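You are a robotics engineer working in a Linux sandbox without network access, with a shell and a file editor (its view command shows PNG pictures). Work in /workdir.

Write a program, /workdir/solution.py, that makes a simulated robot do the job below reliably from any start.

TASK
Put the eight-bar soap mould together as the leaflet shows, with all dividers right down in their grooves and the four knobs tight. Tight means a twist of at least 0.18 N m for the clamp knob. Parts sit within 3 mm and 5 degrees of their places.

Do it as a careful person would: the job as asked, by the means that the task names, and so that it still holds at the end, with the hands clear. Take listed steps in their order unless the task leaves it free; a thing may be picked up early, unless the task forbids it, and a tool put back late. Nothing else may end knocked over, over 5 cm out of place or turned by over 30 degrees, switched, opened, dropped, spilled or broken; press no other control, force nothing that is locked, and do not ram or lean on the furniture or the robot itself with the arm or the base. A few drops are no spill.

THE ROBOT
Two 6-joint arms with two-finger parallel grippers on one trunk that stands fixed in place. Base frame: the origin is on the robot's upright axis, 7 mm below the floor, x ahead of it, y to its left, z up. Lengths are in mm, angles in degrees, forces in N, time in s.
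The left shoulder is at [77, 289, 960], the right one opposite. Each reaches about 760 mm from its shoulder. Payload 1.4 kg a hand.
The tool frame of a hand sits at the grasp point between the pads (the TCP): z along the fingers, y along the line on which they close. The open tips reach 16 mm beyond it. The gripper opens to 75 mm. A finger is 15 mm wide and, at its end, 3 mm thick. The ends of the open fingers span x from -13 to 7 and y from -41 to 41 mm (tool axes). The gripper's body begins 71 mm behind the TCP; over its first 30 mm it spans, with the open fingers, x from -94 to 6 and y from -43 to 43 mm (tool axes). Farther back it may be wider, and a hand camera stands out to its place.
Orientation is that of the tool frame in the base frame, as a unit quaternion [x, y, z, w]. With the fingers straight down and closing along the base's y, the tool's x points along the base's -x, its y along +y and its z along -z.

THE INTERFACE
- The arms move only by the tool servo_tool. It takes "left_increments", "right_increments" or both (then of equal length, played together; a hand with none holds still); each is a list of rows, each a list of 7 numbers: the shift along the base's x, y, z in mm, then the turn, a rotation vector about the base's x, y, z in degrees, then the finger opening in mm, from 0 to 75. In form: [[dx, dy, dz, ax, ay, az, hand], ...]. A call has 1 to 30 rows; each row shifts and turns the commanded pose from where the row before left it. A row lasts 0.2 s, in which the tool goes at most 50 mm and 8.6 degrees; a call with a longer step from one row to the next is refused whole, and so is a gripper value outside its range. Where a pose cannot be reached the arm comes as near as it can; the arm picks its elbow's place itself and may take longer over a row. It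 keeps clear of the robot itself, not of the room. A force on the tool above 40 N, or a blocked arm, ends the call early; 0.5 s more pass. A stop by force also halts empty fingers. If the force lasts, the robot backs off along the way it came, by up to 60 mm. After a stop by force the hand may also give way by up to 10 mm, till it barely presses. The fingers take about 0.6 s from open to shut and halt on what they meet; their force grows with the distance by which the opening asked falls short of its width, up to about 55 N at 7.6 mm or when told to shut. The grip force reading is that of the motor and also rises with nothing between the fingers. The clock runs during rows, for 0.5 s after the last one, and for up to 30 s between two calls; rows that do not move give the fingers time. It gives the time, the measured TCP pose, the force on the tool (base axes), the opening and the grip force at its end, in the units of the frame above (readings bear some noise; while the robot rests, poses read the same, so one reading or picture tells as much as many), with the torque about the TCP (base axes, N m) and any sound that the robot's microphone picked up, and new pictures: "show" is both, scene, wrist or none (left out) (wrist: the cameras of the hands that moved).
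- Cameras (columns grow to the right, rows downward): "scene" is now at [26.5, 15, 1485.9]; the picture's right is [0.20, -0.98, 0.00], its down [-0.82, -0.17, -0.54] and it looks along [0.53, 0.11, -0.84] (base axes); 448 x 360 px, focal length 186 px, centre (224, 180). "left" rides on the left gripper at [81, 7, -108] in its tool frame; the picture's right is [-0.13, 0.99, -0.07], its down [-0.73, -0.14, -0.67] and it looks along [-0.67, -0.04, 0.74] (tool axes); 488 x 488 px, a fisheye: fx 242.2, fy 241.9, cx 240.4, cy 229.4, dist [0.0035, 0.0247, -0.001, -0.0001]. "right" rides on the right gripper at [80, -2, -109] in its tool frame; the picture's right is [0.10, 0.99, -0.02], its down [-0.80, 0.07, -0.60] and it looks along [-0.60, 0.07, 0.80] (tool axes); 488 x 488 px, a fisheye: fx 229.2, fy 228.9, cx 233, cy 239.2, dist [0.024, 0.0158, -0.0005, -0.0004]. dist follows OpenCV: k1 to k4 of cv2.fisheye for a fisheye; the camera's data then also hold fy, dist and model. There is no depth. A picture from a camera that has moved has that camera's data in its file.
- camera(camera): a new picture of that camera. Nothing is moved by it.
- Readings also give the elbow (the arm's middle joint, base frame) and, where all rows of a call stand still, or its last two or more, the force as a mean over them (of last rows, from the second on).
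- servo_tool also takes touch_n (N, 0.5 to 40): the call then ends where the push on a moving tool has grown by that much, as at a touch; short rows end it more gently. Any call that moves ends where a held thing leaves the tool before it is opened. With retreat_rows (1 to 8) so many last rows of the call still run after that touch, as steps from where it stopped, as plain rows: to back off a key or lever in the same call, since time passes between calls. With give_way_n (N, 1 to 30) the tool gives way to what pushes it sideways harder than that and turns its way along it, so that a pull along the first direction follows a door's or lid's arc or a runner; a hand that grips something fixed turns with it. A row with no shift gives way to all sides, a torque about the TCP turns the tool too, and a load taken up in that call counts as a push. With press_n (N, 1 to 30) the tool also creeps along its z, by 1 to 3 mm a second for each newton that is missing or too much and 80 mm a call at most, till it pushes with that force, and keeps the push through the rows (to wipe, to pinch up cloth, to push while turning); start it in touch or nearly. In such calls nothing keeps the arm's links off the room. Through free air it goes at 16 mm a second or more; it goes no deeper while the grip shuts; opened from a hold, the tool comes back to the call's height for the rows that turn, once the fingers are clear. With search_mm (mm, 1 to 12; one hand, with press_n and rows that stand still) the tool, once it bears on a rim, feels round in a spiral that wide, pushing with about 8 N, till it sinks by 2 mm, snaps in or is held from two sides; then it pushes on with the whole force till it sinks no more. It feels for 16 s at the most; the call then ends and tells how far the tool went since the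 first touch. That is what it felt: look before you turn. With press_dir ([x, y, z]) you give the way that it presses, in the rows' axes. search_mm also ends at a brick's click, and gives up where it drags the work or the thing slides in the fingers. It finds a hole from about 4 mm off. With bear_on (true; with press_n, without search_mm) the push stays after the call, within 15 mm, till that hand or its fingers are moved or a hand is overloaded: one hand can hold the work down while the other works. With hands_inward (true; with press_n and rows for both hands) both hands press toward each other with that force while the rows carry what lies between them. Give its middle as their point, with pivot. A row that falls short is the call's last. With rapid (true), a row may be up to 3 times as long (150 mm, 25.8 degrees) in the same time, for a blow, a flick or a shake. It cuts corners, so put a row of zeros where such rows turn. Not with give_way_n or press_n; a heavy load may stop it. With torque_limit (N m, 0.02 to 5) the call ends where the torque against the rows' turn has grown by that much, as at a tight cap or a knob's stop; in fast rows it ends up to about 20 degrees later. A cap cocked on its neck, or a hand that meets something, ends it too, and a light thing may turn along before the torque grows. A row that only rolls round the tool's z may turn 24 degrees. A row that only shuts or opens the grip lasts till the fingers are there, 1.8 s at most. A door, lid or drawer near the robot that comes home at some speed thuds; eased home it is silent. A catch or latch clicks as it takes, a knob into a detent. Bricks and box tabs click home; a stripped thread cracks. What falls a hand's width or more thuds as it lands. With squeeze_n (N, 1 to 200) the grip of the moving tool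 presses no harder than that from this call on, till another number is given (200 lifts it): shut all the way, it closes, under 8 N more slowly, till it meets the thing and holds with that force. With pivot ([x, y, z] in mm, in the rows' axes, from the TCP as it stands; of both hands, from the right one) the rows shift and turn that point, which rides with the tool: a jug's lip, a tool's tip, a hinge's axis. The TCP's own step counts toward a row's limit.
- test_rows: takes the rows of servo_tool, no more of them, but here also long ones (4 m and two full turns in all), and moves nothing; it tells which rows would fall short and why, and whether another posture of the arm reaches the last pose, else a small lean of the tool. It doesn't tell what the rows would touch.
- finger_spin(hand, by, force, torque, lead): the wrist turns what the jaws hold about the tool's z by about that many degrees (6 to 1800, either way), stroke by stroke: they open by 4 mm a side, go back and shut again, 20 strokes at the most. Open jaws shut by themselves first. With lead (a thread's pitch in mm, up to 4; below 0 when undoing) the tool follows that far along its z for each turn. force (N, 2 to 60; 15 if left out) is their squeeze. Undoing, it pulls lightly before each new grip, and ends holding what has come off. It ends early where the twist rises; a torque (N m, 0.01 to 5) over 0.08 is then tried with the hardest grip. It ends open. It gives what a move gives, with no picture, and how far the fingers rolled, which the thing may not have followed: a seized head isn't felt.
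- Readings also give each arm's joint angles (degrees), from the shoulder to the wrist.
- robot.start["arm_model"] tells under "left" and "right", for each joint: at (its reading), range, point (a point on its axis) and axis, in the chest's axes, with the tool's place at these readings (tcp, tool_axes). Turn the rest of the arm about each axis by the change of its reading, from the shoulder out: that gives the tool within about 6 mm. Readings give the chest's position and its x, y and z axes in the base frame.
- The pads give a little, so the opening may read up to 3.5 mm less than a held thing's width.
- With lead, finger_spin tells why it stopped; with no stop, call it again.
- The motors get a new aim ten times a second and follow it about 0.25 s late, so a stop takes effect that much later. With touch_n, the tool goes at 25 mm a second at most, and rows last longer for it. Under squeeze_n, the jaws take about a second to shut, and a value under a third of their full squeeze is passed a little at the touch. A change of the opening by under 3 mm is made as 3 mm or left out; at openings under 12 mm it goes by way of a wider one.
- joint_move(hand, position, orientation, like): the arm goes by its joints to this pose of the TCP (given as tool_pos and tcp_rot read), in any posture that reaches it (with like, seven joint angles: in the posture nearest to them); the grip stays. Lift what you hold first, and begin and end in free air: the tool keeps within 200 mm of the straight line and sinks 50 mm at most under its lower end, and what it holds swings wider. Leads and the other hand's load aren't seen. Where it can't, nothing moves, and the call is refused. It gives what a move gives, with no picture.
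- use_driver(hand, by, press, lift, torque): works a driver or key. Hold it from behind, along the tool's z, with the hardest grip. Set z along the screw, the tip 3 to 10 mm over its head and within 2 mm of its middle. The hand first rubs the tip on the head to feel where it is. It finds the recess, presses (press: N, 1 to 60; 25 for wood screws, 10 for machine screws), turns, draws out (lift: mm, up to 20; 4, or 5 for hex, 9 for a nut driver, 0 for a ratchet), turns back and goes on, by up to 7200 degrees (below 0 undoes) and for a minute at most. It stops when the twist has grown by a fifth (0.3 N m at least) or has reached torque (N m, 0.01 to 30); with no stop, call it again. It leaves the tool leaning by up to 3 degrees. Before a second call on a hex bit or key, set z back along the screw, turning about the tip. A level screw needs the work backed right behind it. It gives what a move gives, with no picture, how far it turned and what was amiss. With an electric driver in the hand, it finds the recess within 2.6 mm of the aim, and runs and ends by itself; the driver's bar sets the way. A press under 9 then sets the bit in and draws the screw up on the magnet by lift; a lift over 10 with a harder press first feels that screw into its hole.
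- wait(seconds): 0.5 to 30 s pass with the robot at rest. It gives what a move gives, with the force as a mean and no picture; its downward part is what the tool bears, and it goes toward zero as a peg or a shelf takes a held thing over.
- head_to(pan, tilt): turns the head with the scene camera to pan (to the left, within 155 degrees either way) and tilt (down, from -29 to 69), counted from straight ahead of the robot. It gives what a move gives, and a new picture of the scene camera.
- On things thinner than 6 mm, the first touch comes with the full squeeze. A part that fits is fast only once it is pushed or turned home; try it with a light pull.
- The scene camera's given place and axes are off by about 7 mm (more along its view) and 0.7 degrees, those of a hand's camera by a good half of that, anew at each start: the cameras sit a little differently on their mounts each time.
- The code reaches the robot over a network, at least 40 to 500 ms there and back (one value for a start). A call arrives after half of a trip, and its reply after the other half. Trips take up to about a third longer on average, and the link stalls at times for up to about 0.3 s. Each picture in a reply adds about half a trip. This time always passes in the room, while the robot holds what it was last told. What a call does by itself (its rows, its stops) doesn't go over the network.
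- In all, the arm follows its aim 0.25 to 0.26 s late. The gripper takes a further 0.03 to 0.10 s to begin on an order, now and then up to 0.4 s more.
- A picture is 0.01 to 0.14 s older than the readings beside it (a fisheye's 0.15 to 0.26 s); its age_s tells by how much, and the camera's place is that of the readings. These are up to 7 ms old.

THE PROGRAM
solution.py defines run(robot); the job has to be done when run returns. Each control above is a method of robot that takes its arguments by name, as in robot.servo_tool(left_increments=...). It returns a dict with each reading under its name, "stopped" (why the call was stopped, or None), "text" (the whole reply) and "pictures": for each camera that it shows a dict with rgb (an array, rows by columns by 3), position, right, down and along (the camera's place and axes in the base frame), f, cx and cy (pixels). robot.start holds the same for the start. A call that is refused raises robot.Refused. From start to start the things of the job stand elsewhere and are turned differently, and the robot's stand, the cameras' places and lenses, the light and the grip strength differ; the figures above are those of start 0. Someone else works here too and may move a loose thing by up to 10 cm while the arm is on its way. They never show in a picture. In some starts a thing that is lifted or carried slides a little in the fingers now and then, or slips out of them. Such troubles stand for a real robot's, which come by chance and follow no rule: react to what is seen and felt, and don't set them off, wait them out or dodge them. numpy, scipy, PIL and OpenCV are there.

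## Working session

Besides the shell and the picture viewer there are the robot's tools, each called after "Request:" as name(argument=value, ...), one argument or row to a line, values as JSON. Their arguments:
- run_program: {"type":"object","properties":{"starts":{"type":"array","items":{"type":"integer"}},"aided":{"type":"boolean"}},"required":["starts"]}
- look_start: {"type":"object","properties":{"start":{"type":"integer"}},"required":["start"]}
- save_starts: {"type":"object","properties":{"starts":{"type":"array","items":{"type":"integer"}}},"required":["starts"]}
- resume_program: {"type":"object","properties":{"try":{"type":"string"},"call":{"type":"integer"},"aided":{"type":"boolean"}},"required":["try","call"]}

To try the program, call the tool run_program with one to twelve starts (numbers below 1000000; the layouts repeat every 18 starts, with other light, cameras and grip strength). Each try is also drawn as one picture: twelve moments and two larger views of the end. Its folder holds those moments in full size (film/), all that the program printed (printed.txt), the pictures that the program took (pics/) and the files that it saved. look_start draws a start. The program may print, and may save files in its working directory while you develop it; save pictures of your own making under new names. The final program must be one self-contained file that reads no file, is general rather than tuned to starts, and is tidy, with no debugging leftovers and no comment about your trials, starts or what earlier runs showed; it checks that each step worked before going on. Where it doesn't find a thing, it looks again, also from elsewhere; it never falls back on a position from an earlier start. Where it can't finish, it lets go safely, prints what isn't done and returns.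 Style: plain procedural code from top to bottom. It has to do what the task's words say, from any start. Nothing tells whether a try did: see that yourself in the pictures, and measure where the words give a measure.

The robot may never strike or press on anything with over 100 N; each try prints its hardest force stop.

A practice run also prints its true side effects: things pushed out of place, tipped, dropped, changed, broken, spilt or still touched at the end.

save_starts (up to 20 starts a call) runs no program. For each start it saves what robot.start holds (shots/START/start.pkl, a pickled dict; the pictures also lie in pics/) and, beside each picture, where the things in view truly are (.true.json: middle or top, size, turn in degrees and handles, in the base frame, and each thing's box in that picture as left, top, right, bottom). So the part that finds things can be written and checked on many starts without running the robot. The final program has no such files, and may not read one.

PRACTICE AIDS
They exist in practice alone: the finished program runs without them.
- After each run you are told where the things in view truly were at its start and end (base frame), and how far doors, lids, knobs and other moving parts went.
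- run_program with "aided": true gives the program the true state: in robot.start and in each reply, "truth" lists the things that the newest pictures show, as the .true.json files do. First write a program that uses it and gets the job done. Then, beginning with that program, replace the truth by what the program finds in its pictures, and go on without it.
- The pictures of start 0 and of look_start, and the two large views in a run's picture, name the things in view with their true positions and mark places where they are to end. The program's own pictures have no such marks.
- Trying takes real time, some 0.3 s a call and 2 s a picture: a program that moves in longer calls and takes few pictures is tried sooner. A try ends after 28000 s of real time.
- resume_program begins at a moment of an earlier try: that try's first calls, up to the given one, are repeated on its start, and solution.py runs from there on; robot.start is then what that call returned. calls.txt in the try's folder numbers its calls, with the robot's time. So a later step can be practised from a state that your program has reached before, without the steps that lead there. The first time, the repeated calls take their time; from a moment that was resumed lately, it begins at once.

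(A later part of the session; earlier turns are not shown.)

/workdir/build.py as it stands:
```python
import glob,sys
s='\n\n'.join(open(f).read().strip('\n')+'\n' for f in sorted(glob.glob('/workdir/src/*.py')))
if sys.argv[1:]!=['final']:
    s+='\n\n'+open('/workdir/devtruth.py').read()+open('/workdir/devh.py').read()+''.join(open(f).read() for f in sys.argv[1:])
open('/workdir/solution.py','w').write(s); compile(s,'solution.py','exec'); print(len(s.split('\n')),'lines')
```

```bash
cd /workdir && cat src/e_motion.py src/c_belief.py
```

```text
# ---------------------------------------------------------------- keeping clear

def solids(without=()):
    """Boxes to keep clear of: the pose that leads into each one's axes, and its two corners."""
    found = [(np.eye(4), np.array([(-2000, -2000, 0), (2000, 2000, bench() if "base" in BODY else 800)])),
             (np.eye(4), np.array([(-300, -405, 825), (158, 405, 925)])),
             (np.eye(4), np.array([(-300, -75, 0), (85, 75, 1600)]))]
    for kind, T in layout(without).values():
        extra = np.array([[-12], [12]]) * (kind == "leaflet")
        found += [(inv(T), box * scale() + extra) for box in SHAPE[kind]["solids"]]
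    return found


def clearance(middles, radii, boxes, most=40.0):
    """Least gap between the boxes and each set of balls (..., n, 3), counted up to most."""
    points = middles.reshape(-1, 3)
    radii = np.broadcast_to(radii, middles.shape[:-1]).ravel()
    gaps, floor = np.full(len(points), most), points[:, 2] - radii - most
    for back, (low, high) in boxes:
        rise = back[:3, 2]
        near = np.flatnonzero(floor < np.maximum(rise * low, rise * high).sum() - rise @ back[:3, 3])
        beyond = np.abs(apply(back, points[near]) - (low + high) / 2) - (high - low) / 2
        inside = np.minimum(np.maximum(np.maximum(beyond[:, 0], beyond[:, 1]), beyond[:, 2]), 0)
        beyond = np.maximum(beyond, 0)
        gaps[near] = np.minimum(gaps[near], np.sqrt(np.einsum("ij,ij->i", beyond, beyond)) + inside - radii[near])
    return gaps.reshape(middles.shape[:-1]).min(-1)


def ball_gap(middles, radii, other_middles, other_radii):
    """Least gap between each set of balls (..., n, 3) and one other set."""
    square = (np.sum(middles ** 2, -1)[..., None] + np.sum(other_middles ** 2, -1) - 2 * middles @ other_middles.T)
    return ((np.sqrt(np.abs(square)) - other_radii).min(-1) - radii).min(-1)


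def thing_balls(name):
    """Middles, in its own axes, and radii of balls that fill a thing."""
    half = half_size(name)
    radius = min(half.min(), 6.0)
    rows = [np.linspace(radius - h, h - radius, 1 + int(np.ceil((h - radius) / 4))) for h in half]
    middles = np.array(list(itertools.product(*rows)))
    return middles, np.full(len(middles), radius)


def load_of(hand):
    return next((name for name, body in BODY.items() if body["parent"] == hand), None)


def path_clearance(hand, path):
    """Least gap of an arm and its load to all else, in each posture."""
    middles, radii = arm_balls(hand, path, max(ARM[hand]["width"], ARM[hand]["opening"]))
    middles, radii = np.delete(middles, np.s_[-13:-10], -2), np.delete(radii, np.s_[-13:-10])
    load = load_of(hand)
    if load:
        carried, carried_radii = thing_balls(load)
        middles = np.concatenate([middles, apply(tool(hand, path) @ inv(tool(hand)) @ place(load), carried)], -2)
        radii = np.r_[radii, carried_radii]
    return np.minimum(clearance(middles, radii, solids([load])), ball_gap(middles, radii, *arm_balls(OTHER[hand])) - 10)


# ---------------------------------------------------------------- moving
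# The joints stick: each one trails its command by a lag that is learnt for both directions and added to it.

FIRST_LAG = np.array([[-0.35, -1.4, -0.7, -0.7, -0.6, -0.5], [0.35, 0.8, 0.7, 0.7, 0.6, 0.5]]) * DEG
STIFFNESS = np.array([80, 80, 80, 11, 11, 11.0])  # N m a radian


def read_joints(hand, reply):
    return inverse(hand, pose(reply[f"{hand}_tool_pos"], Rotation.from_quat(reply[f"{hand}_tcp_rot"]).as_rotvec()))[0]


def wake(robot):
    ROBOT.update(robot=robot, reply=robot.start)
    for hand, arm in ARM.items():
        read_arm_build(hand, robot.start)
        q, width = read_joints(hand, robot.start), robot.start[f"{hand}_grip_width"]
        arm.update(read=q, command=q, sent=forward(hand, q), way=np.zeros(6), lag=FIRST_LAG.copy(),
                   droop=FIRST_LAG.mean(0), tweak=np.zeros(6), width=width, opening=min(width, 75.0),
                   mount=inv(forward(hand, q)) @ picture_pose(robot.start["pictures"][hand]))


def order(control, **arguments):
    """Call one of the robot's controls and take in its readings."""
    reply = ROBOT["reply"] = getattr(ROBOT["robot"], control)(**arguments)
    for hand in HANDS:
        note_joints(hand, read_joints(hand, reply))
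        ARM[hand]["width"] = reply[f"{hand}_grip_width"]
    return reply


def send(hand, commands, openings=(), **options):
    """Run through joint commands, one a row, the first ones with these openings. Tells whether all of them ran."""
    arm, rows, poses = ARM[hand], [], [ARM[hand]["sent"]]
    units, pace = np.array([1, 1, 1, DEG, DEG, DEG]), 3 if options.get("rapid") else 1
    for command, opening in itertools.zip_longest(commands, openings, fillvalue=arm["opening"]):
        step = gap(poses[-1], forward(hand, command)) / units
        parts = 1 + int(max(norm(step[:3]) / 48, norm(step[3:]) / 8.4) / pace)
        step = np.round(step / parts, 1)
        for _ in range(parts):
            rows.append([*map(float, step), float(opening)])
            poses.append(nudge(poses[-1], step * units))
    for first in range(0, len(rows), 30):
        idle = ARM[OTHER[hand]]["read"]
        reply = order("servo_tool", **{f"{hand}_increments": rows[first:first + 30]}, **options)
        if reply["stopped"]:  # a stop also sets the other arm's command to where that arm is
            ARM[OTHER[hand]].update(sent=forward(OTHER[hand], idle), command=idle)
        sent, done = where_it_ended(hand, reply, poses[first:first + 31])
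        arm.update(sent=sent, command=inverse(hand, sent)[0])
        if load_of(hand) and not still_holds(hand):
            raise Trouble(f"the {load_of(hand)} slipped out of the fingers")
        if not done:
            return False
    arm["command"] = commands[-1]
    return True


def where_it_ended(hand, reply, poses):
    """The commanded pose after a call that was to go through these poses, and whether it ran to its end."""
    short = re.search(r"out of reach.*row (\d+):.*short by ([\d.]+) mm and ([\d.]+) deg", reply["text"])
    if short and not reply["stopped"]:
        before, after = poses[int(short[1]) - 1:][:2]
        step = gap(after, before)
        share = (float(short[2]) + float(short[3])) / (norm(step[:3]) + norm(step[3:]) / DEG + 1e-6)
        return nudge(after, step * min(share, 1)), False
    if reply["stopped"] or "out of reach" in reply["text"]:
        return forward(hand, ARM[hand]["read"]), False
    return poses[-1], True


def still_holds(hand):
    return ARM[hand]["width"] > 0.4 * ARM[hand]["held width"]


def bend_for(hand, q, force):
    """By how much the commands must lead the joints for the tool to push with that force."""
    frames = arm_frames(hand, q)
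    points, axes = joint_lines(hand, frames)
    return np.cross(axes, frames[-1][..., None, :3, 3] - points) @ np.asarray(force, float) / 1000 / STIFFNESS


def follow(hand, path, extra=0.0, **options):
    """Go through true joint angles, one set a row, and come to rest. extra is added to the commands."""
    arm = ARM[hand]
    last, way = joints(hand), arm["way"]
    lead = np.clip(arm["command"] - arm["read"], *arm["lag"])
    commands = []
    for q in path:
        moving, rising = np.abs(q - last) > 0.12 * DEG, q > last
        moving |= (q - last) * way > 0
        way = np.where(moving, np.where(rising, 1, -1), way)
        lead = np.where(moving, np.where(rising, arm["lag"][1], arm["lag"][0]), lead)
        last = np.where(moving, q, last)
        commands.append(last - joint_error(hand, last - MEAN[SLOT[hand, "offset"]], way) + lead)
    commands = np.array(commands) + extra
    return send(hand, [*commands, commands[-1]], **options)


def tremble(hand, path, sizes, extra=0.0):
    """Go through true joint angles with a tremor, of these sizes against the lag, that keeps the joints free."""
    arm = ARM[hand]
    swing = np.diff(FIRST_LAG, axis=0)[0] / 2 * [RNG.choice((-1, 1)), 1, -1, 1, RNG.choice((-1, 1)), 1]
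    middle = path - joint_error(hand, path - MEAN[SLOT[hand, "offset"]], 0) + arm["droop"] + arm["tweak"] + extra
    done = send(hand, [*(middle + np.outer(sizes * (-1.0) ** np.arange(len(path)), swing)), middle[-1]])
    arm["way"] = np.zeros(6)
    slot = SLOT[hand, "wobble"]
    COV[slot, slot] += np.diag(0.25 * MEAN[SLOT[hand, "play"]] ** 2)
    return done


def ease_to(hand, T):
    """Bring the tool to a pose close by with a fading tremor, and learn from what is left."""
    arm, q = ARM[hand], postures(hand, [T])
    if tremble(hand, np.repeat(q, 10, 0), np.linspace(1.8, 0.4, 10)):
        arm["tweak"] = np.clip(arm["tweak"] + 0.45 * np.clip(q[0] - joints(hand), -DEG, DEG), -0.7 * DEG, 0.7 * DEG)
        arm["droop"] = np.clip(arm["droop"] + 0.15 * arm["tweak"], *(1.5 * FIRST_LAG))
        arm["tweak"] *= 0.85


def learn_lag(hand, step):
    """After a free move that ended with this step of the joints."""
    arm = ARM[hand]
    for joint in np.flatnonzero(np.abs(step) > 0.4 * DEG):
        side = int(step[joint] > 0)
        miss = arm["command"][joint] - arm["read"][joint] - arm["lag"][side, joint]
        arm["lag"][side, joint] += 0.3 * np.clip(miss, -0.5 * DEG, 0.5 * DEG)


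def eased(rows):
    """Shares of the way for a move that would take so many rows at full speed, with a soft start and stop."""
    speeds = np.ones(int(rows) + 3)
    speeds[:2] *= (0.25, 0.7)
    speeds[-3:] *= (0.75, 0.4, 0.12)
    return np.cumsum(speeds) / speeds.sum()


def postures(hand, poses):
    """Joint angles for tool poses, kept within the joints' limits."""
    limits = ARM[hand]["limits"] + MEAN[SLOT[hand, "offset"]][:, None]
    q = reach(hand, np.array(poses))[0]
    q += np.outer(np.maximum(limits[2, 0] + 3 * DEG - q[:, 2], 0), (0, -0.49, 1, -0.51, 0, 0))
    within = np.clip(q, limits[:, 0] + 1.3 * DEG, limits[:, 1] - 1.3 * DEG)
    if np.abs(within - q).max() > 5 * DEG or norm((tool(hand, within) - poses)[:, :3, 3]).max() > 15:
        raise Trouble("the arm does not reach that far")
    return within


def glide(hand, T, speed=15.0, free=True):
    """Move the tool along a straight line, by speed mm a row."""
    start = tool(hand)
    step = gap(start, T)
    shares = eased(max(norm(step[:3]), 200 * norm(step[3:])) / speed)
    path = postures(hand, [nudge(start, step * share) for share in shares])
    done = follow(hand, path)
    if done and free:
        learn_lag(hand, path[-1] - path[-3])
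    return done


def lift(hand, height, speed=12.0):
    """Go straight up by height, or as far as the arm can."""
    start = tool(hand)
    heights = np.linspace(0, height, 12)[1:]
    within = np.cumprod(reach(hand, np.array([shift(z=h) @ start for h in heights]))[1] > -DEG).sum()
    return glide(hand, shift(z=heights[max(within - 1, 0)]) @ start, speed)


def sweep(hand, a, b):
    """Rows that a move by the joints takes at full speed."""
    poses = forward(hand, np.linspace(a, b, 5))
    steps = np.array([gap(*pair) for pair in zip(poses, poses[1:])])
    return 4 * max(norm(steps[:, :3]).max() / 42, norm(steps[:, 3:]).max() / (7.8 * DEG))


def route(hand, goal):
    """Postures by which the arm gets to goal with the best gap to everything."""
    start = joints(hand)
    limits = ARM[hand]["limits"] + MEAN[SLOT[hand, "offset"]][:, None]
    ends = path_clearance(hand, np.array([start, goal]))
    rise = np.array([0, -1, 0.3, 0.3, 0, 0]) * DEG
    detours = [[]] + [via for k in (6, 12, 20, 30)
                      for via in ([(start + goal) / 2 + k * rise], [start + k * rise, goal + k * rise])]
    detours += [[end + RNG.uniform(0, 35) * rise + RNG.normal(size=6) * 15 * DEG for end in (start, goal)]
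                for _ in range(40)]
    best = (-np.inf, None)
    for detour in detours:
        stops = [start, *(np.clip(q, limits[:, 0] + 4 * DEG, limits[:, 1] - 4 * DEG) for q in detour), goal]
        path = np.vstack([np.linspace(a, b, 3 + int(3 * sweep(hand, a, b))) for a, b in zip(stops, stops[1:])])
        wanted = np.minimum(22, np.minimum(ends[0] + 60 * norm(path - start), ends[1] + 60 * norm(path - goal)) - 2)
        spare = (path_clearance(hand, path) - wanted).min()
        if spare > best[0]:
            best = (spare, stops)
        if spare >= 0:
            break
    if best[0] < -12:
        raise Trouble("there is no clear way for the arm")
    return best[1]


def travel(hand, goal):
    """Go by the joints to a posture, round whatever is in the way."""
    stops = route(hand, goal)
    ARM[hand]["tweak"] = np.zeros(6)
    for a, b in zip(stops, stops[1:]):
        if not follow(hand, a + np.outer(eased(sweep(hand, a, b)), b - a)):
            raise Trouble("the arm was stopped on its way")


def park(hand, aside=0.0):
    goal = reach(hand, hand_pose((245, 470 * SIGN[hand], 990), 30 * DEG * SIGN[hand], 10 * DEG))[0]
    goal[0] += aside * SIGN[hand]
    if np.abs(goal - joints(hand)).max() > 8 * DEG:
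        travel(hand, goal)


def trim(hand, T, within, span=15.0, tries=3):
    """Correct the tool till points span mm ahead and behind are level with T's to within so many mm."""
    probes = [(-span, 0, 20), (span, 0, 20)]
    for attempt in range(tries + 1):
        miss = norm((apply(tool(hand), probes) - apply(T, probes)) * [1, 1, 0.4]).max()
        if miss < within or attempt == tries:
            return miss
        ease_to(hand, T)


def set_fingers(hand, opening, **options):
    ARM[hand]["opening"] = float(np.clip(opening, 0, 75))
    send(hand, [ARM[hand]["command"]] * 2, **options)


def close_gently(hand, width):
    """Shut the fingers in small steps on something that wide, so that they do not knock it."""
    openings = np.arange(width - 2.9, ARM[hand]["width"] - 3.2, 3.2)[::-1]
    openings = openings[openings > 3.2]
    ARM[hand]["opening"] = 0.0
    send(hand, [ARM[hand]["command"]] * (len(openings) + 3), openings, squeeze_n=200)


def relax(hand):
    """Stop pushing."""
    follow(hand, [joints(hand)])


def back_off(hand):
    """Get a hand clear of whatever it is close to: upward, back along its fingers or by raising the arm."""
    relax(hand)
    if path_clearance(hand, joints(hand)[None])[0] > 20:
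        return
    if not load_of(hand):
        set_fingers(hand, ARM[hand]["width"] + 12, squeeze_n=200)
    start, shares = tool(hand), eased(7)
    ways = [(-5, joints(hand) + np.outer(shares, (0, -8, 0, 0, 0, 0)) * DEG)]
    for merit, way in ((8, UP), (0, unit(UP - start[:3, 2])), (0, -start[:3, 2])):
        with contextlib.suppress(Trouble):
            ways.append((merit, postures(hand, [pose(60 * share * way) @ start for share in shares])))
    follow(hand, max(ways, key=lambda way: way[0] + path_clearance(hand, way[1]).mean())[1])


def snapshot_of(camera):
    return make_view(camera, ROBOT["robot"].camera(camera=camera)["pictures"][camera])


def look(camera):
    """Take a picture and learn from it."""
    return study(snapshot_of(camera))
# ---------------------------------------------------------------- what the robot believes
# One Kalman filter holds the errors of both arms and all cameras, the kit's scale and each thing's pose.
# A thing's pose counts from its parent: the room (None), a hand or the base.

ARM_DOUBTS = {"offset": [2.2 * DEG] * 6,  # of the joints' zeros
              "sag": np.array([0, 0.12, 0.12, 0.5, 0.5, 0.3]) * DEG,  # per N m of gravity
              "play": [0.12 * DEG] * 6,  # toward the way that the joint last went
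              "wobble": np.array([0.05, 0.06, 0.07, 0.12, 0.12, 0.12]) * DEG,  # anew in each posture
              "stand": [3.0] * 3,
              "mount": [3.5] * 3 + [0.5 * DEG] * 3,
              "lens": [1.2, 1.2, 0.004]}
DOUBTS = {(hand, key): value for hand in HANDS for key, value in ARM_DOUBTS.items()}
DOUBTS.update({("scene", "mount"): [6, 6, 10] + [0.7 * DEG] * 3, ("scene", "lens"): [1, 1, 0.004], "scale": [0.05]})
DOUBTS.update({name: [0.0] * 6 for names in NAMES.values() for name in names})
DOUBTS.update({("kept view", i): [0.0] * 6 for i in range(5)})
SLOT = {key: slice(end - len(value), end)
        for (key, value), end in zip(DOUBTS.items(), itertools.accumulate(map(len, DOUBTS.values())))}
COV = np.diag(np.concatenate(list(DOUBTS.values())) ** 2)
MEAN = np.zeros(len(COV))


def scale():
    return 1 + MEAN[SLOT["scale"]][0]


def half_size(name):
    return SHAPE[BODY[name]["kind"]]["half"] * scale()


def bench():
    """Height of the bench top."""
    return place("base")[2, 3] - half_size("base")[2]


def joint_lines(hand, frames):
    """A point on each joint's axis, and that axis."""
    shoulder, elbow, knuckle, wrist = frames[:4]
    root = np.broadcast_to(pose(ARM[hand]["root"]), shoulder.shape)
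    carriers = ((root, 2), (shoulder, 1), (elbow, 1), (knuckle, 1), (wrist, 0), (wrist, 2))
    return (np.stack([T[..., :3, 3] for T, _ in carriers], -2), np.stack([T[..., :3, i] for T, i in carriers], -2))


def gravity_torque(hand, q):
    """Torque of the links' weight on each joint, in N m."""
    frames = arm_frames(hand, q)
    points, axes = joint_lines(hand, frames)
    middles = np.concatenate([(points[..., :-1, :] + points[..., 1:, :]) / 2,
                              apply(frames[4], [(-44, 0, -100)])], -2)
    borne = np.triu(np.ones((6, 6))) * [0, 1.47, 1.0, 0.47, 0.4, 0.9]
    moment = borne @ middles - borne.sum(1)[:, None] * points
    return np.sum(np.cross(moment, -0.00981 * UP) * axes, -1)


def joint_error(hand, q, way):
    """By how much the joints truly stand beyond their readings, near q and after going that way."""
    offset, sag, play, wobble = (MEAN[SLOT[hand, key]] for key in ("offset", "sag", "play", "wobble"))
    return offset + sag * gravity_torque(hand, q) + play * way + wobble


def joints(hand):
    """The true joint angles."""
    return ARM[hand]["read"] + joint_error(hand, ARM[hand]["read"], ARM[hand]["way"])


def true_frames(hand, q=None):
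    stand = pose(MEAN[SLOT[hand, "stand"]])
    return [stand @ frame for frame in arm_frames(hand, joints(hand) if q is None else q)]


def tool(hand, q=None):
    """Where the tool truly is at the true joint angles q, or now."""
    return true_frames(hand, q)[-1]


def reach(hand, T):
    """True joint angles that bring the tool to T, and the room left to the joints' limits."""
    q, room = inverse(hand, pose(-MEAN[SLOT[hand, "stand"]]) @ T)
    return q, np.minimum(room + 2 * DEG, joint_room(hand, q - MEAN[SLOT[hand, "offset"]]))


def place(name):
    """Pose in the room of a thing, a hand or the room itself."""
    if name is None:
        return np.eye(4)
    if name in HANDS:
        return tool(name)
    step = MEAN[SLOT[name]]
    return place(BODY[name]["parent"]) @ BODY[name]["pose"] @ pose(step[:3], step[3:])


def place_slope(name):
    """How that pose moves with each number in the filter."""
    if name is None:
        return np.zeros((6, len(MEAN)))
    if name not in HANDS:
        slope = place_slope(BODY[name]["parent"])
        slope[:, SLOT[name]] = adjoint(place(name))
        return slope
    slope = place_slope(None)
    points, axes = joint_lines(name, true_frames(name))
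    joints = np.c_[np.cross(points, axes), axes].T
    factors = dict(offset=1, wobble=1, play=ARM[name]["way"], sag=gravity_torque(name, ARM[name]["read"]))
    for key, factor in factors.items():
        slope[:, SLOT[name, key]] = joints * factor
    slope[:3, SLOT[name, "stand"]] = np.eye(3)
    return slope


def forget(name):
    COV[SLOT[name], :] = COV[:, SLOT[name]] = MEAN[SLOT[name]] = 0
    BODY.pop(name, None)


def add_thing(name, kind, T, doubt, anchor=None):
    """Take note of a thing at T, which is known to within doubt against anchor."""
    forget(name)
    BODY[name] = dict(kind=kind, parent=anchor, pose=inv(place(anchor)) @ T)
    loosen(name, doubt)
    attach(name, None)


def loosen(name, doubt, frame=None):
    """Admit that a thing may have moved (mm and degrees) in the axes of frame, or in its own."""
    carry = np.eye(6) if frame is None else adjoint(inv(place(name)) @ frame)
    spread = carry * (np.array(doubt) * [1, 1, 1, DEG, DEG, DEG])
    COV[SLOT[name], SLOT[name]] += spread @ spread.T


def redefine(key, slope):
    """Let a slot of the filter stand for the error that has this slope."""
    change = np.eye(len(MEAN))
    change[SLOT[key]] = slope
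    COV[:] = change @ COV @ change.T
    MEAN[SLOT[key]] = 0


def set_place(name, T, parent):
    """The thing is at T and rides on parent."""
    redefine(name, adjoint(inv(T)) @ (place_slope(name) - place_slope(parent)))
    BODY[name].update(parent=parent, pose=inv(place(parent)) @ T)


def attach(name, parent):
    set_place(name, place(name), parent)


def assume(name, T, parent, doubt):
    """Learn that a thing is at T, as seen from parent, to within doubt (mm and degrees; inf for not known)."""
    known = np.isfinite(doubt)
    now = place(name)
    slope = (adjoint(inv(now)) @ (place_slope(name) - place_slope(parent)))[known]
    noise = (np.array(doubt) * [1, 1, 1, DEG, DEG, DEG])[known]
    gain = np.linalg.solve(slope @ COV @ slope.T + np.diag(noise ** 2), slope @ COV).T
    MEAN[:] += gain @ gap(np.eye(4), inv(now) @ T)[known]
    COV[:] -= gain @ slope @ COV


def note_joints(hand, q):
    """Follow an arm to new readings: its play changes sides, its wobble is renewed and old lessons fade a little."""
    arm, slot = ARM[hand], SLOT[hand, "wobble"]
    step = q - arm["read"]
    arm["way"] = np.clip(arm["way"] + step / (np.abs(MEAN[SLOT[hand, "play"]]) + 0.03 * DEG), -1, 1)
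    arm["read"] = q
    for key in ("offset", "sag", "stand", "mount"):
        COV[SLOT[hand, key], SLOT[hand, key]] += np.diag(2e-5 * norm(step) * np.square(ARM_DOUBTS[key]))
    COV[SLOT["scale"], SLOT["scale"]] += 1e-7 * norm(step)
    keep = np.exp(-(norm(step) + min(10 * norm(step), 3 * DEG)) / (25 * DEG))
    MEAN[slot] *= keep
    COV[slot, :] *= keep
    COV[:, slot] *= keep
    COV[slot, slot] += np.diag((1 - keep ** 2) * ARM_DOUBTS["wobble"] ** 2)


def family(name):
    """A thing and all that rides on it."""
    return [other for other, body in BODY.items() if name in (other, body["parent"])]


def jostle(times=1.0):
    """Admit that a touch may have shifted the base and the parts on it."""
    doubts = {"base": [1.2, 1.2, 0, 0, 0, 0.4], "knob": [0.1, 0.1, 0, 0.2, 0.2, 0], "bar": [0.3, 0.3, 0.1, 0.3, 0, 0.2]}
    for name in family("base"):
        creep = 1.0 * ("divider" in name)
        loosen(name, times * np.array(doubts.get(BODY[name]["kind"], [0.3, 0.3, 0.6 * creep, 0.6, 0.3 * creep, 0.1])))


def doubt_arm(hand, times):
    """Admit that an arm may be bent by so many times its usual wobble."""
    COV[SLOT[hand, "wobble"], SLOT[hand, "wobble"]] += np.diag((times * ARM_DOUBTS["wobble"]) ** 2)


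def arm_balls(hand, q=None, opening=None):
    """Middles and radii of the balls that fill a whole arm."""
    frames = true_frames(hand, q)
    middles, radii = hand_balls(ARM[hand]["width"] if opening is None else opening)
    limb, limb_radii = limb_balls(frames)
    return np.concatenate([apply(frames[-1], middles), limb], -2), np.r_[radii, limb_radii]
```

```bash
cd /workdir && cat src/i_job.py src/b_shapes.py t_dab.py devh.py
```

```text
# ---------------------------------------------------------------- the job

def finished(kind):
    return sum(BODY[name].get("home", False) for name in seated(kind))


def take_stock(kind):
    """Count the loose parts that lie in a seat as seated, and those that could not be taken as lost."""
    for name in loose(kind):
        seats = [seat for seat in free_seats(kind) if has_entered(name, seat)]
        if seats:
            BODY[name]["seat"] = seats[0]
            attach(name, "base")
        elif BODY[name].get("suspect"):
            lose(name)


def advance(kind, whim):
    """Do the next step toward getting one more part of a kind home."""
    take_stock(kind)
    for name in seated(kind):
        if not BODY[name].get("home"):
            tighten(name) if kind == "knob" else check_seated(name)
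            BODY[name]["home"] = True
            return
    held = [name for name in map(load_of, HANDS) if name]
    if not held and missing(kind):
        return search_for(kind)
    steps = {name: next_step(name, free_seats(kind), whim, False) for name in held or loose(kind)}
    if min(step["cost"] for step in steps.values()) > 6:
        steps = {name: next_step(name, free_seats(kind), whim, True) for name in steps}
    name = min(steps, key=lambda key: steps[key]["cost"])
    step = steps[name]
    if np.isinf(step["cost"]) or BODY[name].get("failures", 0) >= 2 or BODY[name]["kind"] != kind:
        put_away(step["hand"]) if held else lose(name)
        raise Trouble(f"there is no way to get a {kind} to its seat")
    if step["do"] == "take":
        take(name, step["hand"], step["grip"])
    elif step["do"] == "rest":
        rest(step["hand"], name, step["spot"])
    elif step["do"] == "pass":
        hand_over(step["hand"], name, step["spot"], step["grip"])
    else:
        seat_part(step["hand"], name, step["spot"])


def recover(trouble):
    """Get both hands clear after a trouble. A part that is in its seat stays there."""
    for hand in HANDS:
        name = load_of(hand)
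        if name:
            order("wait", seconds=0.6)
            if not still_holds(hand):
                lose(name)
            elif "seat" in BODY[name] and has_entered(name, BODY[name]["seat"]):
                let_go(hand, name, "base")
    for hand in sorted(HANDS, key=lambda hand: bool(load_of(hand))):
        back_off(hand)
    if str(trouble) == BASE_MOVED:
        find_base_again()


def persist(step, done, patience):
    """Repeat step(number of troubles so far) till done(), recovering from each trouble. Tells whether it got there."""
    troubles, pending = 0, None
    for _ in range(12 * patience):
        try:
            if pending:
                trouble, pending = pending, None
                recover(trouble)
            elif done() or troubles > patience:
                break
            else:
                step(troubles)
        except (Trouble, ROBOT["robot"].Refused, ValueError) as trouble:
            print("Trouble:", trouble)
            troubles, pending = troubles + 1, trouble if troubles <= patience else None
    return done()


def complete(kind, count):
    """Get that many parts of a kind home."""
    if not persist(lambda troubles: advance(kind, min(troubles, 3)), lambda: finished(kind) >= count, 12):
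        raise Trouble(f"a {kind} could not be put in")


def recheck_dividers(limit):
    """Work on the knobs shakes the dividers up: see again to those that seem more than limit mm high."""
    for kind in ("cross divider", "long divider"):
        for name in seated(kind):
            BODY[name]["home"] = misfit(name, BODY[name]["seat"])[1].mean() < limit
        complete(kind, COUNT[kind])


def assemble():
    if not persist(lambda _: survey(), lambda: len(LAST_SEEN) == len(SEATS), 3):
        raise Trouble("the kit was not found")
    persist(lambda _: draw_base(better_stand()), lambda: better_stand() is None, 1)
    for kind in SEATS:
        for count in range(COUNT[kind]):
            if kind == "knob":
                recheck_dividers(1.0)
            complete(kind, count + 1)
    recheck_dividers(-np.inf)


def run(robot):
    wake(robot)
    try:
        assemble()
    except Trouble as trouble:
        print("Giving up:", trouble)
    for hand in sorted(HANDS, key=lambda hand: bool(load_of(hand))):
        persist(lambda _: put_away(hand), lambda: not load_of(hand), 3)
        for action in (back_off, park):
            with contextlib.suppress(Trouble, robot.Refused):
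                action(hand)
    for kind in SEATS:
        if finished(kind) < COUNT[kind]:
            print(f"Not done: {COUNT[kind] - finished(kind)} x {kind}")
# ---------------------------------------------------------------- the kit's shapes
# At nominal size; the kit's true scale is measured. Each thing's origin is its middle, with x along its
# length, y toward its grooved face and z up. An edge sample is a point, a direction and, for the outline
# of a round stud, a sideways offset.

STUDS = np.array([(x, y, 79.0) for x in (-128.6, 128.6) for y in (-90.0, 90.0)])  # their tips, on the base
LINER = np.array([107.4, 81.0, 10.2])  # a corner of the white liner, on the base
LEAFLET_LEAN = 35 * DEG
COUNT = {"base": 1, "side": 2, "end board": 2, "long divider": 1, "cross divider": 3, "bar": 2, "knob": 4,
         "long tray": 1, "short tray": 1, "leaflet": 1}
FURNISHINGS = ("long tray", "short tray", "leaflet")
NAMES = {kind: [f"{kind} {i + 1}" if n > 1 else kind for i in range(n)] for kind, n in COUNT.items()}


def line(a, b, spacing=4.0, offset=0.0):
    a, b = np.array(a, float), np.array(b, float)
    n = max(1, int(norm(b - a) / spacing))
    return np.c_[a + np.outer((np.arange(n) + 0.5) / n, b - a), np.tile([*unit(b - a), offset], (n, 1))]


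def ring(x, y, z, radius, n=10, lobes=0.0):
    """A level ring, with six lobes of that height."""
    a = np.arange(n) * 2 * np.pi / n
    here, ahead = ((radius + lobes * np.cos(6 * b))[:, None] * np.c_[np.cos(b), np.sin(b), 0 * b] for b in (a, a + 0.01))
    return np.c_[here + (x, y, z), unit(ahead - here), 0 * a]


def board(size, cuts=(), depth=0.0, axis=1, sign=1, spacing=4.0):
    """A board with cuts (place, width) of one depth in the face that looks along sign * axis."""
    half = np.array(size, float) / 2
    length, face, other = half[0], sign * half[axis], half[3 - axis]
    floor = face - sign * depth

    def point(x, across, along):
        return (x, across, along) if axis == 1 else (x, along, across)

    outline = [(length, face), (length, -face), (-length, -face), (-length, face)]
    stops, marks = [-length], []
    for x, width in cuts:
        a, b = x - width / 2, x + width / 2
        outline += [(a, face), (a, floor), (b, floor), (b, face)]
        stops += [a, b]
        marks += [(*point(x, (face + floor) / 2, h), width) for h in (-other, other)]
        marks += [(*point(x, face, share * other), width) for share in (-0.6, 0, 0.6)]
    edges = []
    for a, b in zip(outline, outline[1:] + outline[:1]):
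        for p, q in [(point(*a, h), point(*b, h)) for h in (-other, other)] + [(point(*a, -other), point(*a, other))]:
            edges.append(line(p, q, spacing / 2 if p[1] != q[1] else spacing))
    boxes = [(point(-length, -face, -other), point(length, floor, other))]
    if cuts:
        boxes += [(point(a, -face, -other), point(b, face, other))
                  for a, b in np.reshape(stops + [length], (-1, 2))]
    return dict(half=half, edges=np.vstack(edges), marks=np.reshape(marks, (-1, 4)), boxes=np.sort(boxes, 1),
                solids=np.array([[-half, half]]))


def make_shapes():
    narrow = [(-54.7, 5.3), (0, 5.3), (54.7, 5.3)]
    shapes = {"base": board((302.2, 216.2, 18)),
              "side": board((287, 18, 45), [(-113.4, 13.4), *narrow, (113.4, 13.4)], 5),
              "end board": board((170.4, 12, 45), [(0, 5.2)], 4),
              "long divider": board((221, 4, 44), narrow, 22.6, axis=2),
              "cross divider": board((170.2, 4, 44), [(0, 5.4)], 22.6, axis=2, sign=-1),
              "bar": board((208, 32, 10)),
              "knob": board((30, 30, 18)),
              "long tray": board((303, 232, 8), spacing=8),
              "short tray": board((252, 232, 8), spacing=8),
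              "leaflet": board((420, 2, 315), spacing=10)}
    more = {"side": [ring(x, 0, z, 3.7) for x in (-128.6, 128.6) for z in (-22.5, 22.5)],
            "bar": [ring(x, 0, z, 3.7) for x in (-90, 90) for z in (-5, 5)],
            "base": [line((x, y, 12), (x, y, z - 3), offset=r) for x, y, z in STUDS for r in (-2.9, 2.9)]}
    corners = LINER * [(1, 1, 1), (-1, 1, 1), (-1, -1, 1), (1, -1, 1)]
    more["base"] += [line(corners[i - 1], corners[i]) for i in range(4)]
    for kind, edges in more.items():
        shapes[kind]["edges"] = np.vstack([shapes[kind]["edges"], *edges])
    shapes["base"]["half"] = np.array([151.5, 108.5, 10])
    studs = np.stack([STUDS - (3, 3, 70), STUDS + (3, 3, 0)], 1)
    shapes["base"]["solids"] = np.vstack([[[-shapes["base"]["half"], shapes["base"]["half"]]], studs])
    shapes["knob"]["edges"] = np.vstack([ring(0, 0, 9, 3, 8), *(ring(0, 0, z, 14.7, 42, 0.5) for z in (8.8, -2))])
    shapes["knob"]["boxes"] = np.array([[(-x, -y, -2), (x, y, 9)] for x, y in ((13.3, 5.5), (10.2, 10.2), (5.5, 13.3))])
    shapes["knob"]["solids"] = np.array([[(-x, -y, -9), (x, y, 9)] for x, y in ((15, 6), (11.5, 11.5), (6, 15))])
    return shapes


def make_hand_balls():
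    """Balls that fill a shut hand: middle, radius, and the way each one goes as the fingers open."""
    level = [-60, -50, -40, -30, -20, -10, 0, 16]
    back = [-94, -90, -65, -50, -38, -28, -19, -4]
    thick = [23.5, 23.3, 20, 16, 11.5, 7, 5.3, 2.6]
    balls = []
    for z in (14.6, 11.5, 8, 4, 0, -4, -9, -14, -20, -28, -38, -50):
        r = np.interp(z, level, thick) / 2
        rear = np.interp(z, level, back)
        for x in np.linspace(6 - r, rear + r, int((6 - rear) / max(3, 1.4 * r))):
            balls += [(x, side * r, z, r, side) for side in (-1, 1)]
    balls += [(x, y, -75, 16, 0) for x in (-87, -61, -35, -9) for y in (-30, -10, 10, 30)]
    balls += [(-44, 0, z, 32, 0) for z in (-110, -135, -160, -190)]
    balls += [(x, 0, z, 15, 0) for x, z in ((0, -168), (22, -157), (44, -146), (66, -135))]
    return np.array(balls + [(88, 0, -115, 24, 0)])


SHAPE = make_shapes()
HAND_BALLS = make_hand_balls()


def hand_balls(opening):
    """Middles, in the tool's axes, and radii of the balls that fill a hand."""
    return HAND_BALLS[:, :3] + np.outer(HAND_BALLS[:, 4], (0, opening / 2, 0)), HAND_BALLS[:, 3]


def limb_balls(frames):
    """Middles and radii of the balls that fill an arm above its hand."""
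    shoulder, elbow, knuckle = (frame[..., None, :3, 3] for frame in frames[:3])
    along = np.linspace(0, 1, 6)[:, None]
    middles = [shoulder + along * (elbow - shoulder), elbow + along * (knuckle - elbow),
               apply(frames[3], [(62, 0, 0)])]
    return np.concatenate(middles, -2), np.full(13, 40.0)
from dev import *
k=int(sys.argv[1])
for arg in sys.argv[2:]:
    st,a,b=map(int,arg.split(',')); L=getlog(k,st)
    for i,s in events(k,st,'dab_on'):
        if not a<=i<=b: continue
        h=s.split()[0]; n=' '.join(s.split()[1:3]); state_at(L,i); B,sc=basetruth(L,i); S=apply(B,STUDS*sc)
        R=spin(2,np.arctan2(-tool(h)[0,1],tool(h)[1,1]))[:3,:3]; o=[]
        g=inv(tool(h))@place(n)
        for j in range(i,i+11):
            if L[j][0]!='servo_tool' and j>i: continue
            if j>i and len(L[j][1].get(h+'_increments',[]))<20: break
            state_at(L,j); t=nearest(L[j],'knob',place(n)[:3,3]); s0=S[norm(S-t['centre']).argmin()]
            Sb=apply(place('base'),STUDS*scale()); sb=Sb[norm(Sb-place(n)[:3,3]).argmin()]
            o.append('%d,%d,%d/%d,%d,%d'%(*np.round((t['centre']-s0)@R-[0,0,9*sc]),*np.round((place(n)[:3,3]-sb)@R-[0,0,9*sc])))
        print(st,i,h[0],'lean%d'%(np.arccos(-tool(h)[2,2])/DEG),'t%d'%t['tilt'],'in hand',g[:3,3].round(0),' '.join(o))
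# development harness, appended to the program by build.py
import pickle, time, sys, copy, traceback, zlib
np.set_printoptions(precision=1, suppress=True, linewidth=200)
class Log:
    f=None
    def append(s,e):
        s.f=s.f or open('log.pkl','wb'); pickle.dump(e,s.f); s.f.flush()
LOG=Log(); OUT=[]; TRUE=[]
_print=print
def print(*a):
    OUT.append('[%d %.0fs] '%(NCALL[0],ROBOT['reply']['t'] if 'reply' in ROBOT else 0)+' '.join(str(x) for x in a))
NCALL=[0]; TMAX=[3000]
def snapshot():
    return zlib.compress(pickle.dumps(dict(MEAN=MEAN,COV=COV,BODY=BODY,ARM=ARM,WHITE=WHITE,LAST_SEEN=LAST_SEEN,ROBOT={k:v for k,v in ROBOT.items() if k not in('robot','reply','views')})),1)
def restore(b):
    s=pickle.loads(zlib.decompress(b)); MEAN[:]=s['MEAN']; COV[:]=s['COV']; BODY.clear(); BODY.update(s['BODY']); ROBOT.update(s['ROBOT']); WHITE.update(s.get('WHITE',{})); LAST_SEEN.update(s.get('LAST_SEEN',{}))
    for h in HANDS: ARM[h].clear(); ARM[h].update(s['ARM'][h])
class Spy:
    def __init__(s,r): s.r=r; s.start=r.start; s.Refused=r.Refused; LOG.append(('start',{},r.start,None))
    def __getattr__(s,n):
        def f(**k):
            sn=snapshot() if n in('camera','head_to') else None
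            r=getattr(s.r,n)(**k); NCALL[0]+=1
            if 'torque_limit' in k or (k.get('rapid') and k.get('left_increments',k.get('right_increments'))[0][6]==0):
                h='left' if 'left_increments' in k else 'right'; print('  stroke',len(k[h+'_increments']),r[h+'_wrist_torque'],r[h+'_force'],r[h+'_grip_width'],'STOP' if r.get('stopped') else '')
            if 'torque grew' in r['text'] and 'heard' not in r['text']: pass
            elif r.get('stopped') or 'out of reach' in r['text'] or 'heard' in r['text'] or 'would meet' in r['text'] or n=='finger_spin': print('!!',n,[l for l in r['text'].split('\n') if not l.startswith(('left','right','chest','head','t:','force stops'))])
            LOG.append((n,k,r,sn))
            if r.get('t',0)>TMAX[0]: raise KeyboardInterrupt
            if n=='camera' and 'truth' in r: TRUE[:]=r['truth']
            return r
        return f
def traced(f):
    def g(*a,**k):
        print(f.__name__,*[x if isinstance(x,str) else '%.1f'%x for x in a if isinstance(x,(str,float,int))]); return f(*a,**k)
    return g
for _n in ('take','rest','seat_part','let_go','hand_over','tighten','draw_base','press_on','search_for','search_at','survey','inspect_load','put_away','recheck_dividers','learn_arm','recover','find_base_again','check_seated','feel_down','shut_on','dab_on','start_thread'):
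    if _n in globals(): globals()[_n]=traced(globals()[_n])
_study=study
def study(view,*a,**k):
    r=_study(view,*a,**k); h=view['camera']; n=load_of(h) if h in HANDS else None
    print('  look',h[0],' '.join('%s%s:%.2f/%d'%(m[:2],m[-1],*b) for m,b in view['backing'].items() if b[1]>60 or m==n),('held %s w%.1f'%(gap(np.eye(4),inv(place(n))@tool(h)@spin(1,np.pi)@spin(2,0 if (inv(place(n))@tool(h))[1,1]>0 else np.pi))/[1,1,1,DEG,DEG,DEG],ARM[h]['width']) if n else ''))
    return r
_misfit=misfit
def misfit(name,seat):
    r=_misfit(name,seat); s='  misfit %s %s %s'%(name,*r)
    if not OUT[-1].endswith(s) and r[0].max()<30: print(s)
    return r
_next=next_step
def next_step(name,*a):
    s=_next(name,*a); g=s.get('grip'); print('  plan',name,s['do'],s['hand'],'%.1f'%s['cost'],s.get('then',{}).get('do',''),'' if g is None else (g[:3,3],int(np.arccos(np.clip(-g[2,2],-1,1))/DEG))); return s
_recover=recover
def recover(t):
    if not isinstance(t,Trouble): print(''.join(traceback.format_exception(t)))
    return _recover(t)
_enrol=enrol
def enrol(views,name,kind,T):
    r=_enrol(views,name,kind,T); print('  enrol',name,'%.2f'%r,place(name)[:3,3],int(heading(place(name))/DEG),int(np.arccos(np.clip(place(name)[2,2],-1,1))/DEG)); return r
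def from_truth(T):
    for t in T:
        k,P=tpose(t)
        if k=='leaflet': P=P@spin(2,-np.pi/2 if abs(P[0,0])>.7 else 0); P=P@spin(2,np.pi if P[0,1]<0 else 0); P=P@spin(0,-LEAFLET_LEAN)
        if any(b['kind']==k and norm(b.get('first',place(n))[:3,3]-P[:3,3])<8 for n,b in BODY.items()): continue
        free=[n for n in NAMES[k] if n not in BODY]
        if free:
            add_thing(free[0],k,P,[.5,.5,.7,.03,.03,.4] if k=='base' else [.6,.6,1,.3,.2,.4]); BODY[free[0]]['first']=P
_run=globals().get('run')
def run(robot):
    t0=time.time()
    try: (globals().get('devrun') or _run)(Spy(robot))
    except BaseException: print(traceback.format_exc())
    finally:
        print('real %.0f cpu %.0f'%(time.time()-t0,time.process_time()))
        open('out.txt','w').write('\n'.join(OUT)+'\n'); _print('\n'.join([l[:70] for l in OUT if 'Not done' in l][:1]+[l[-100:] for l in OUT if 'Traceback' in l][:1]+OUT[-1:]))
```

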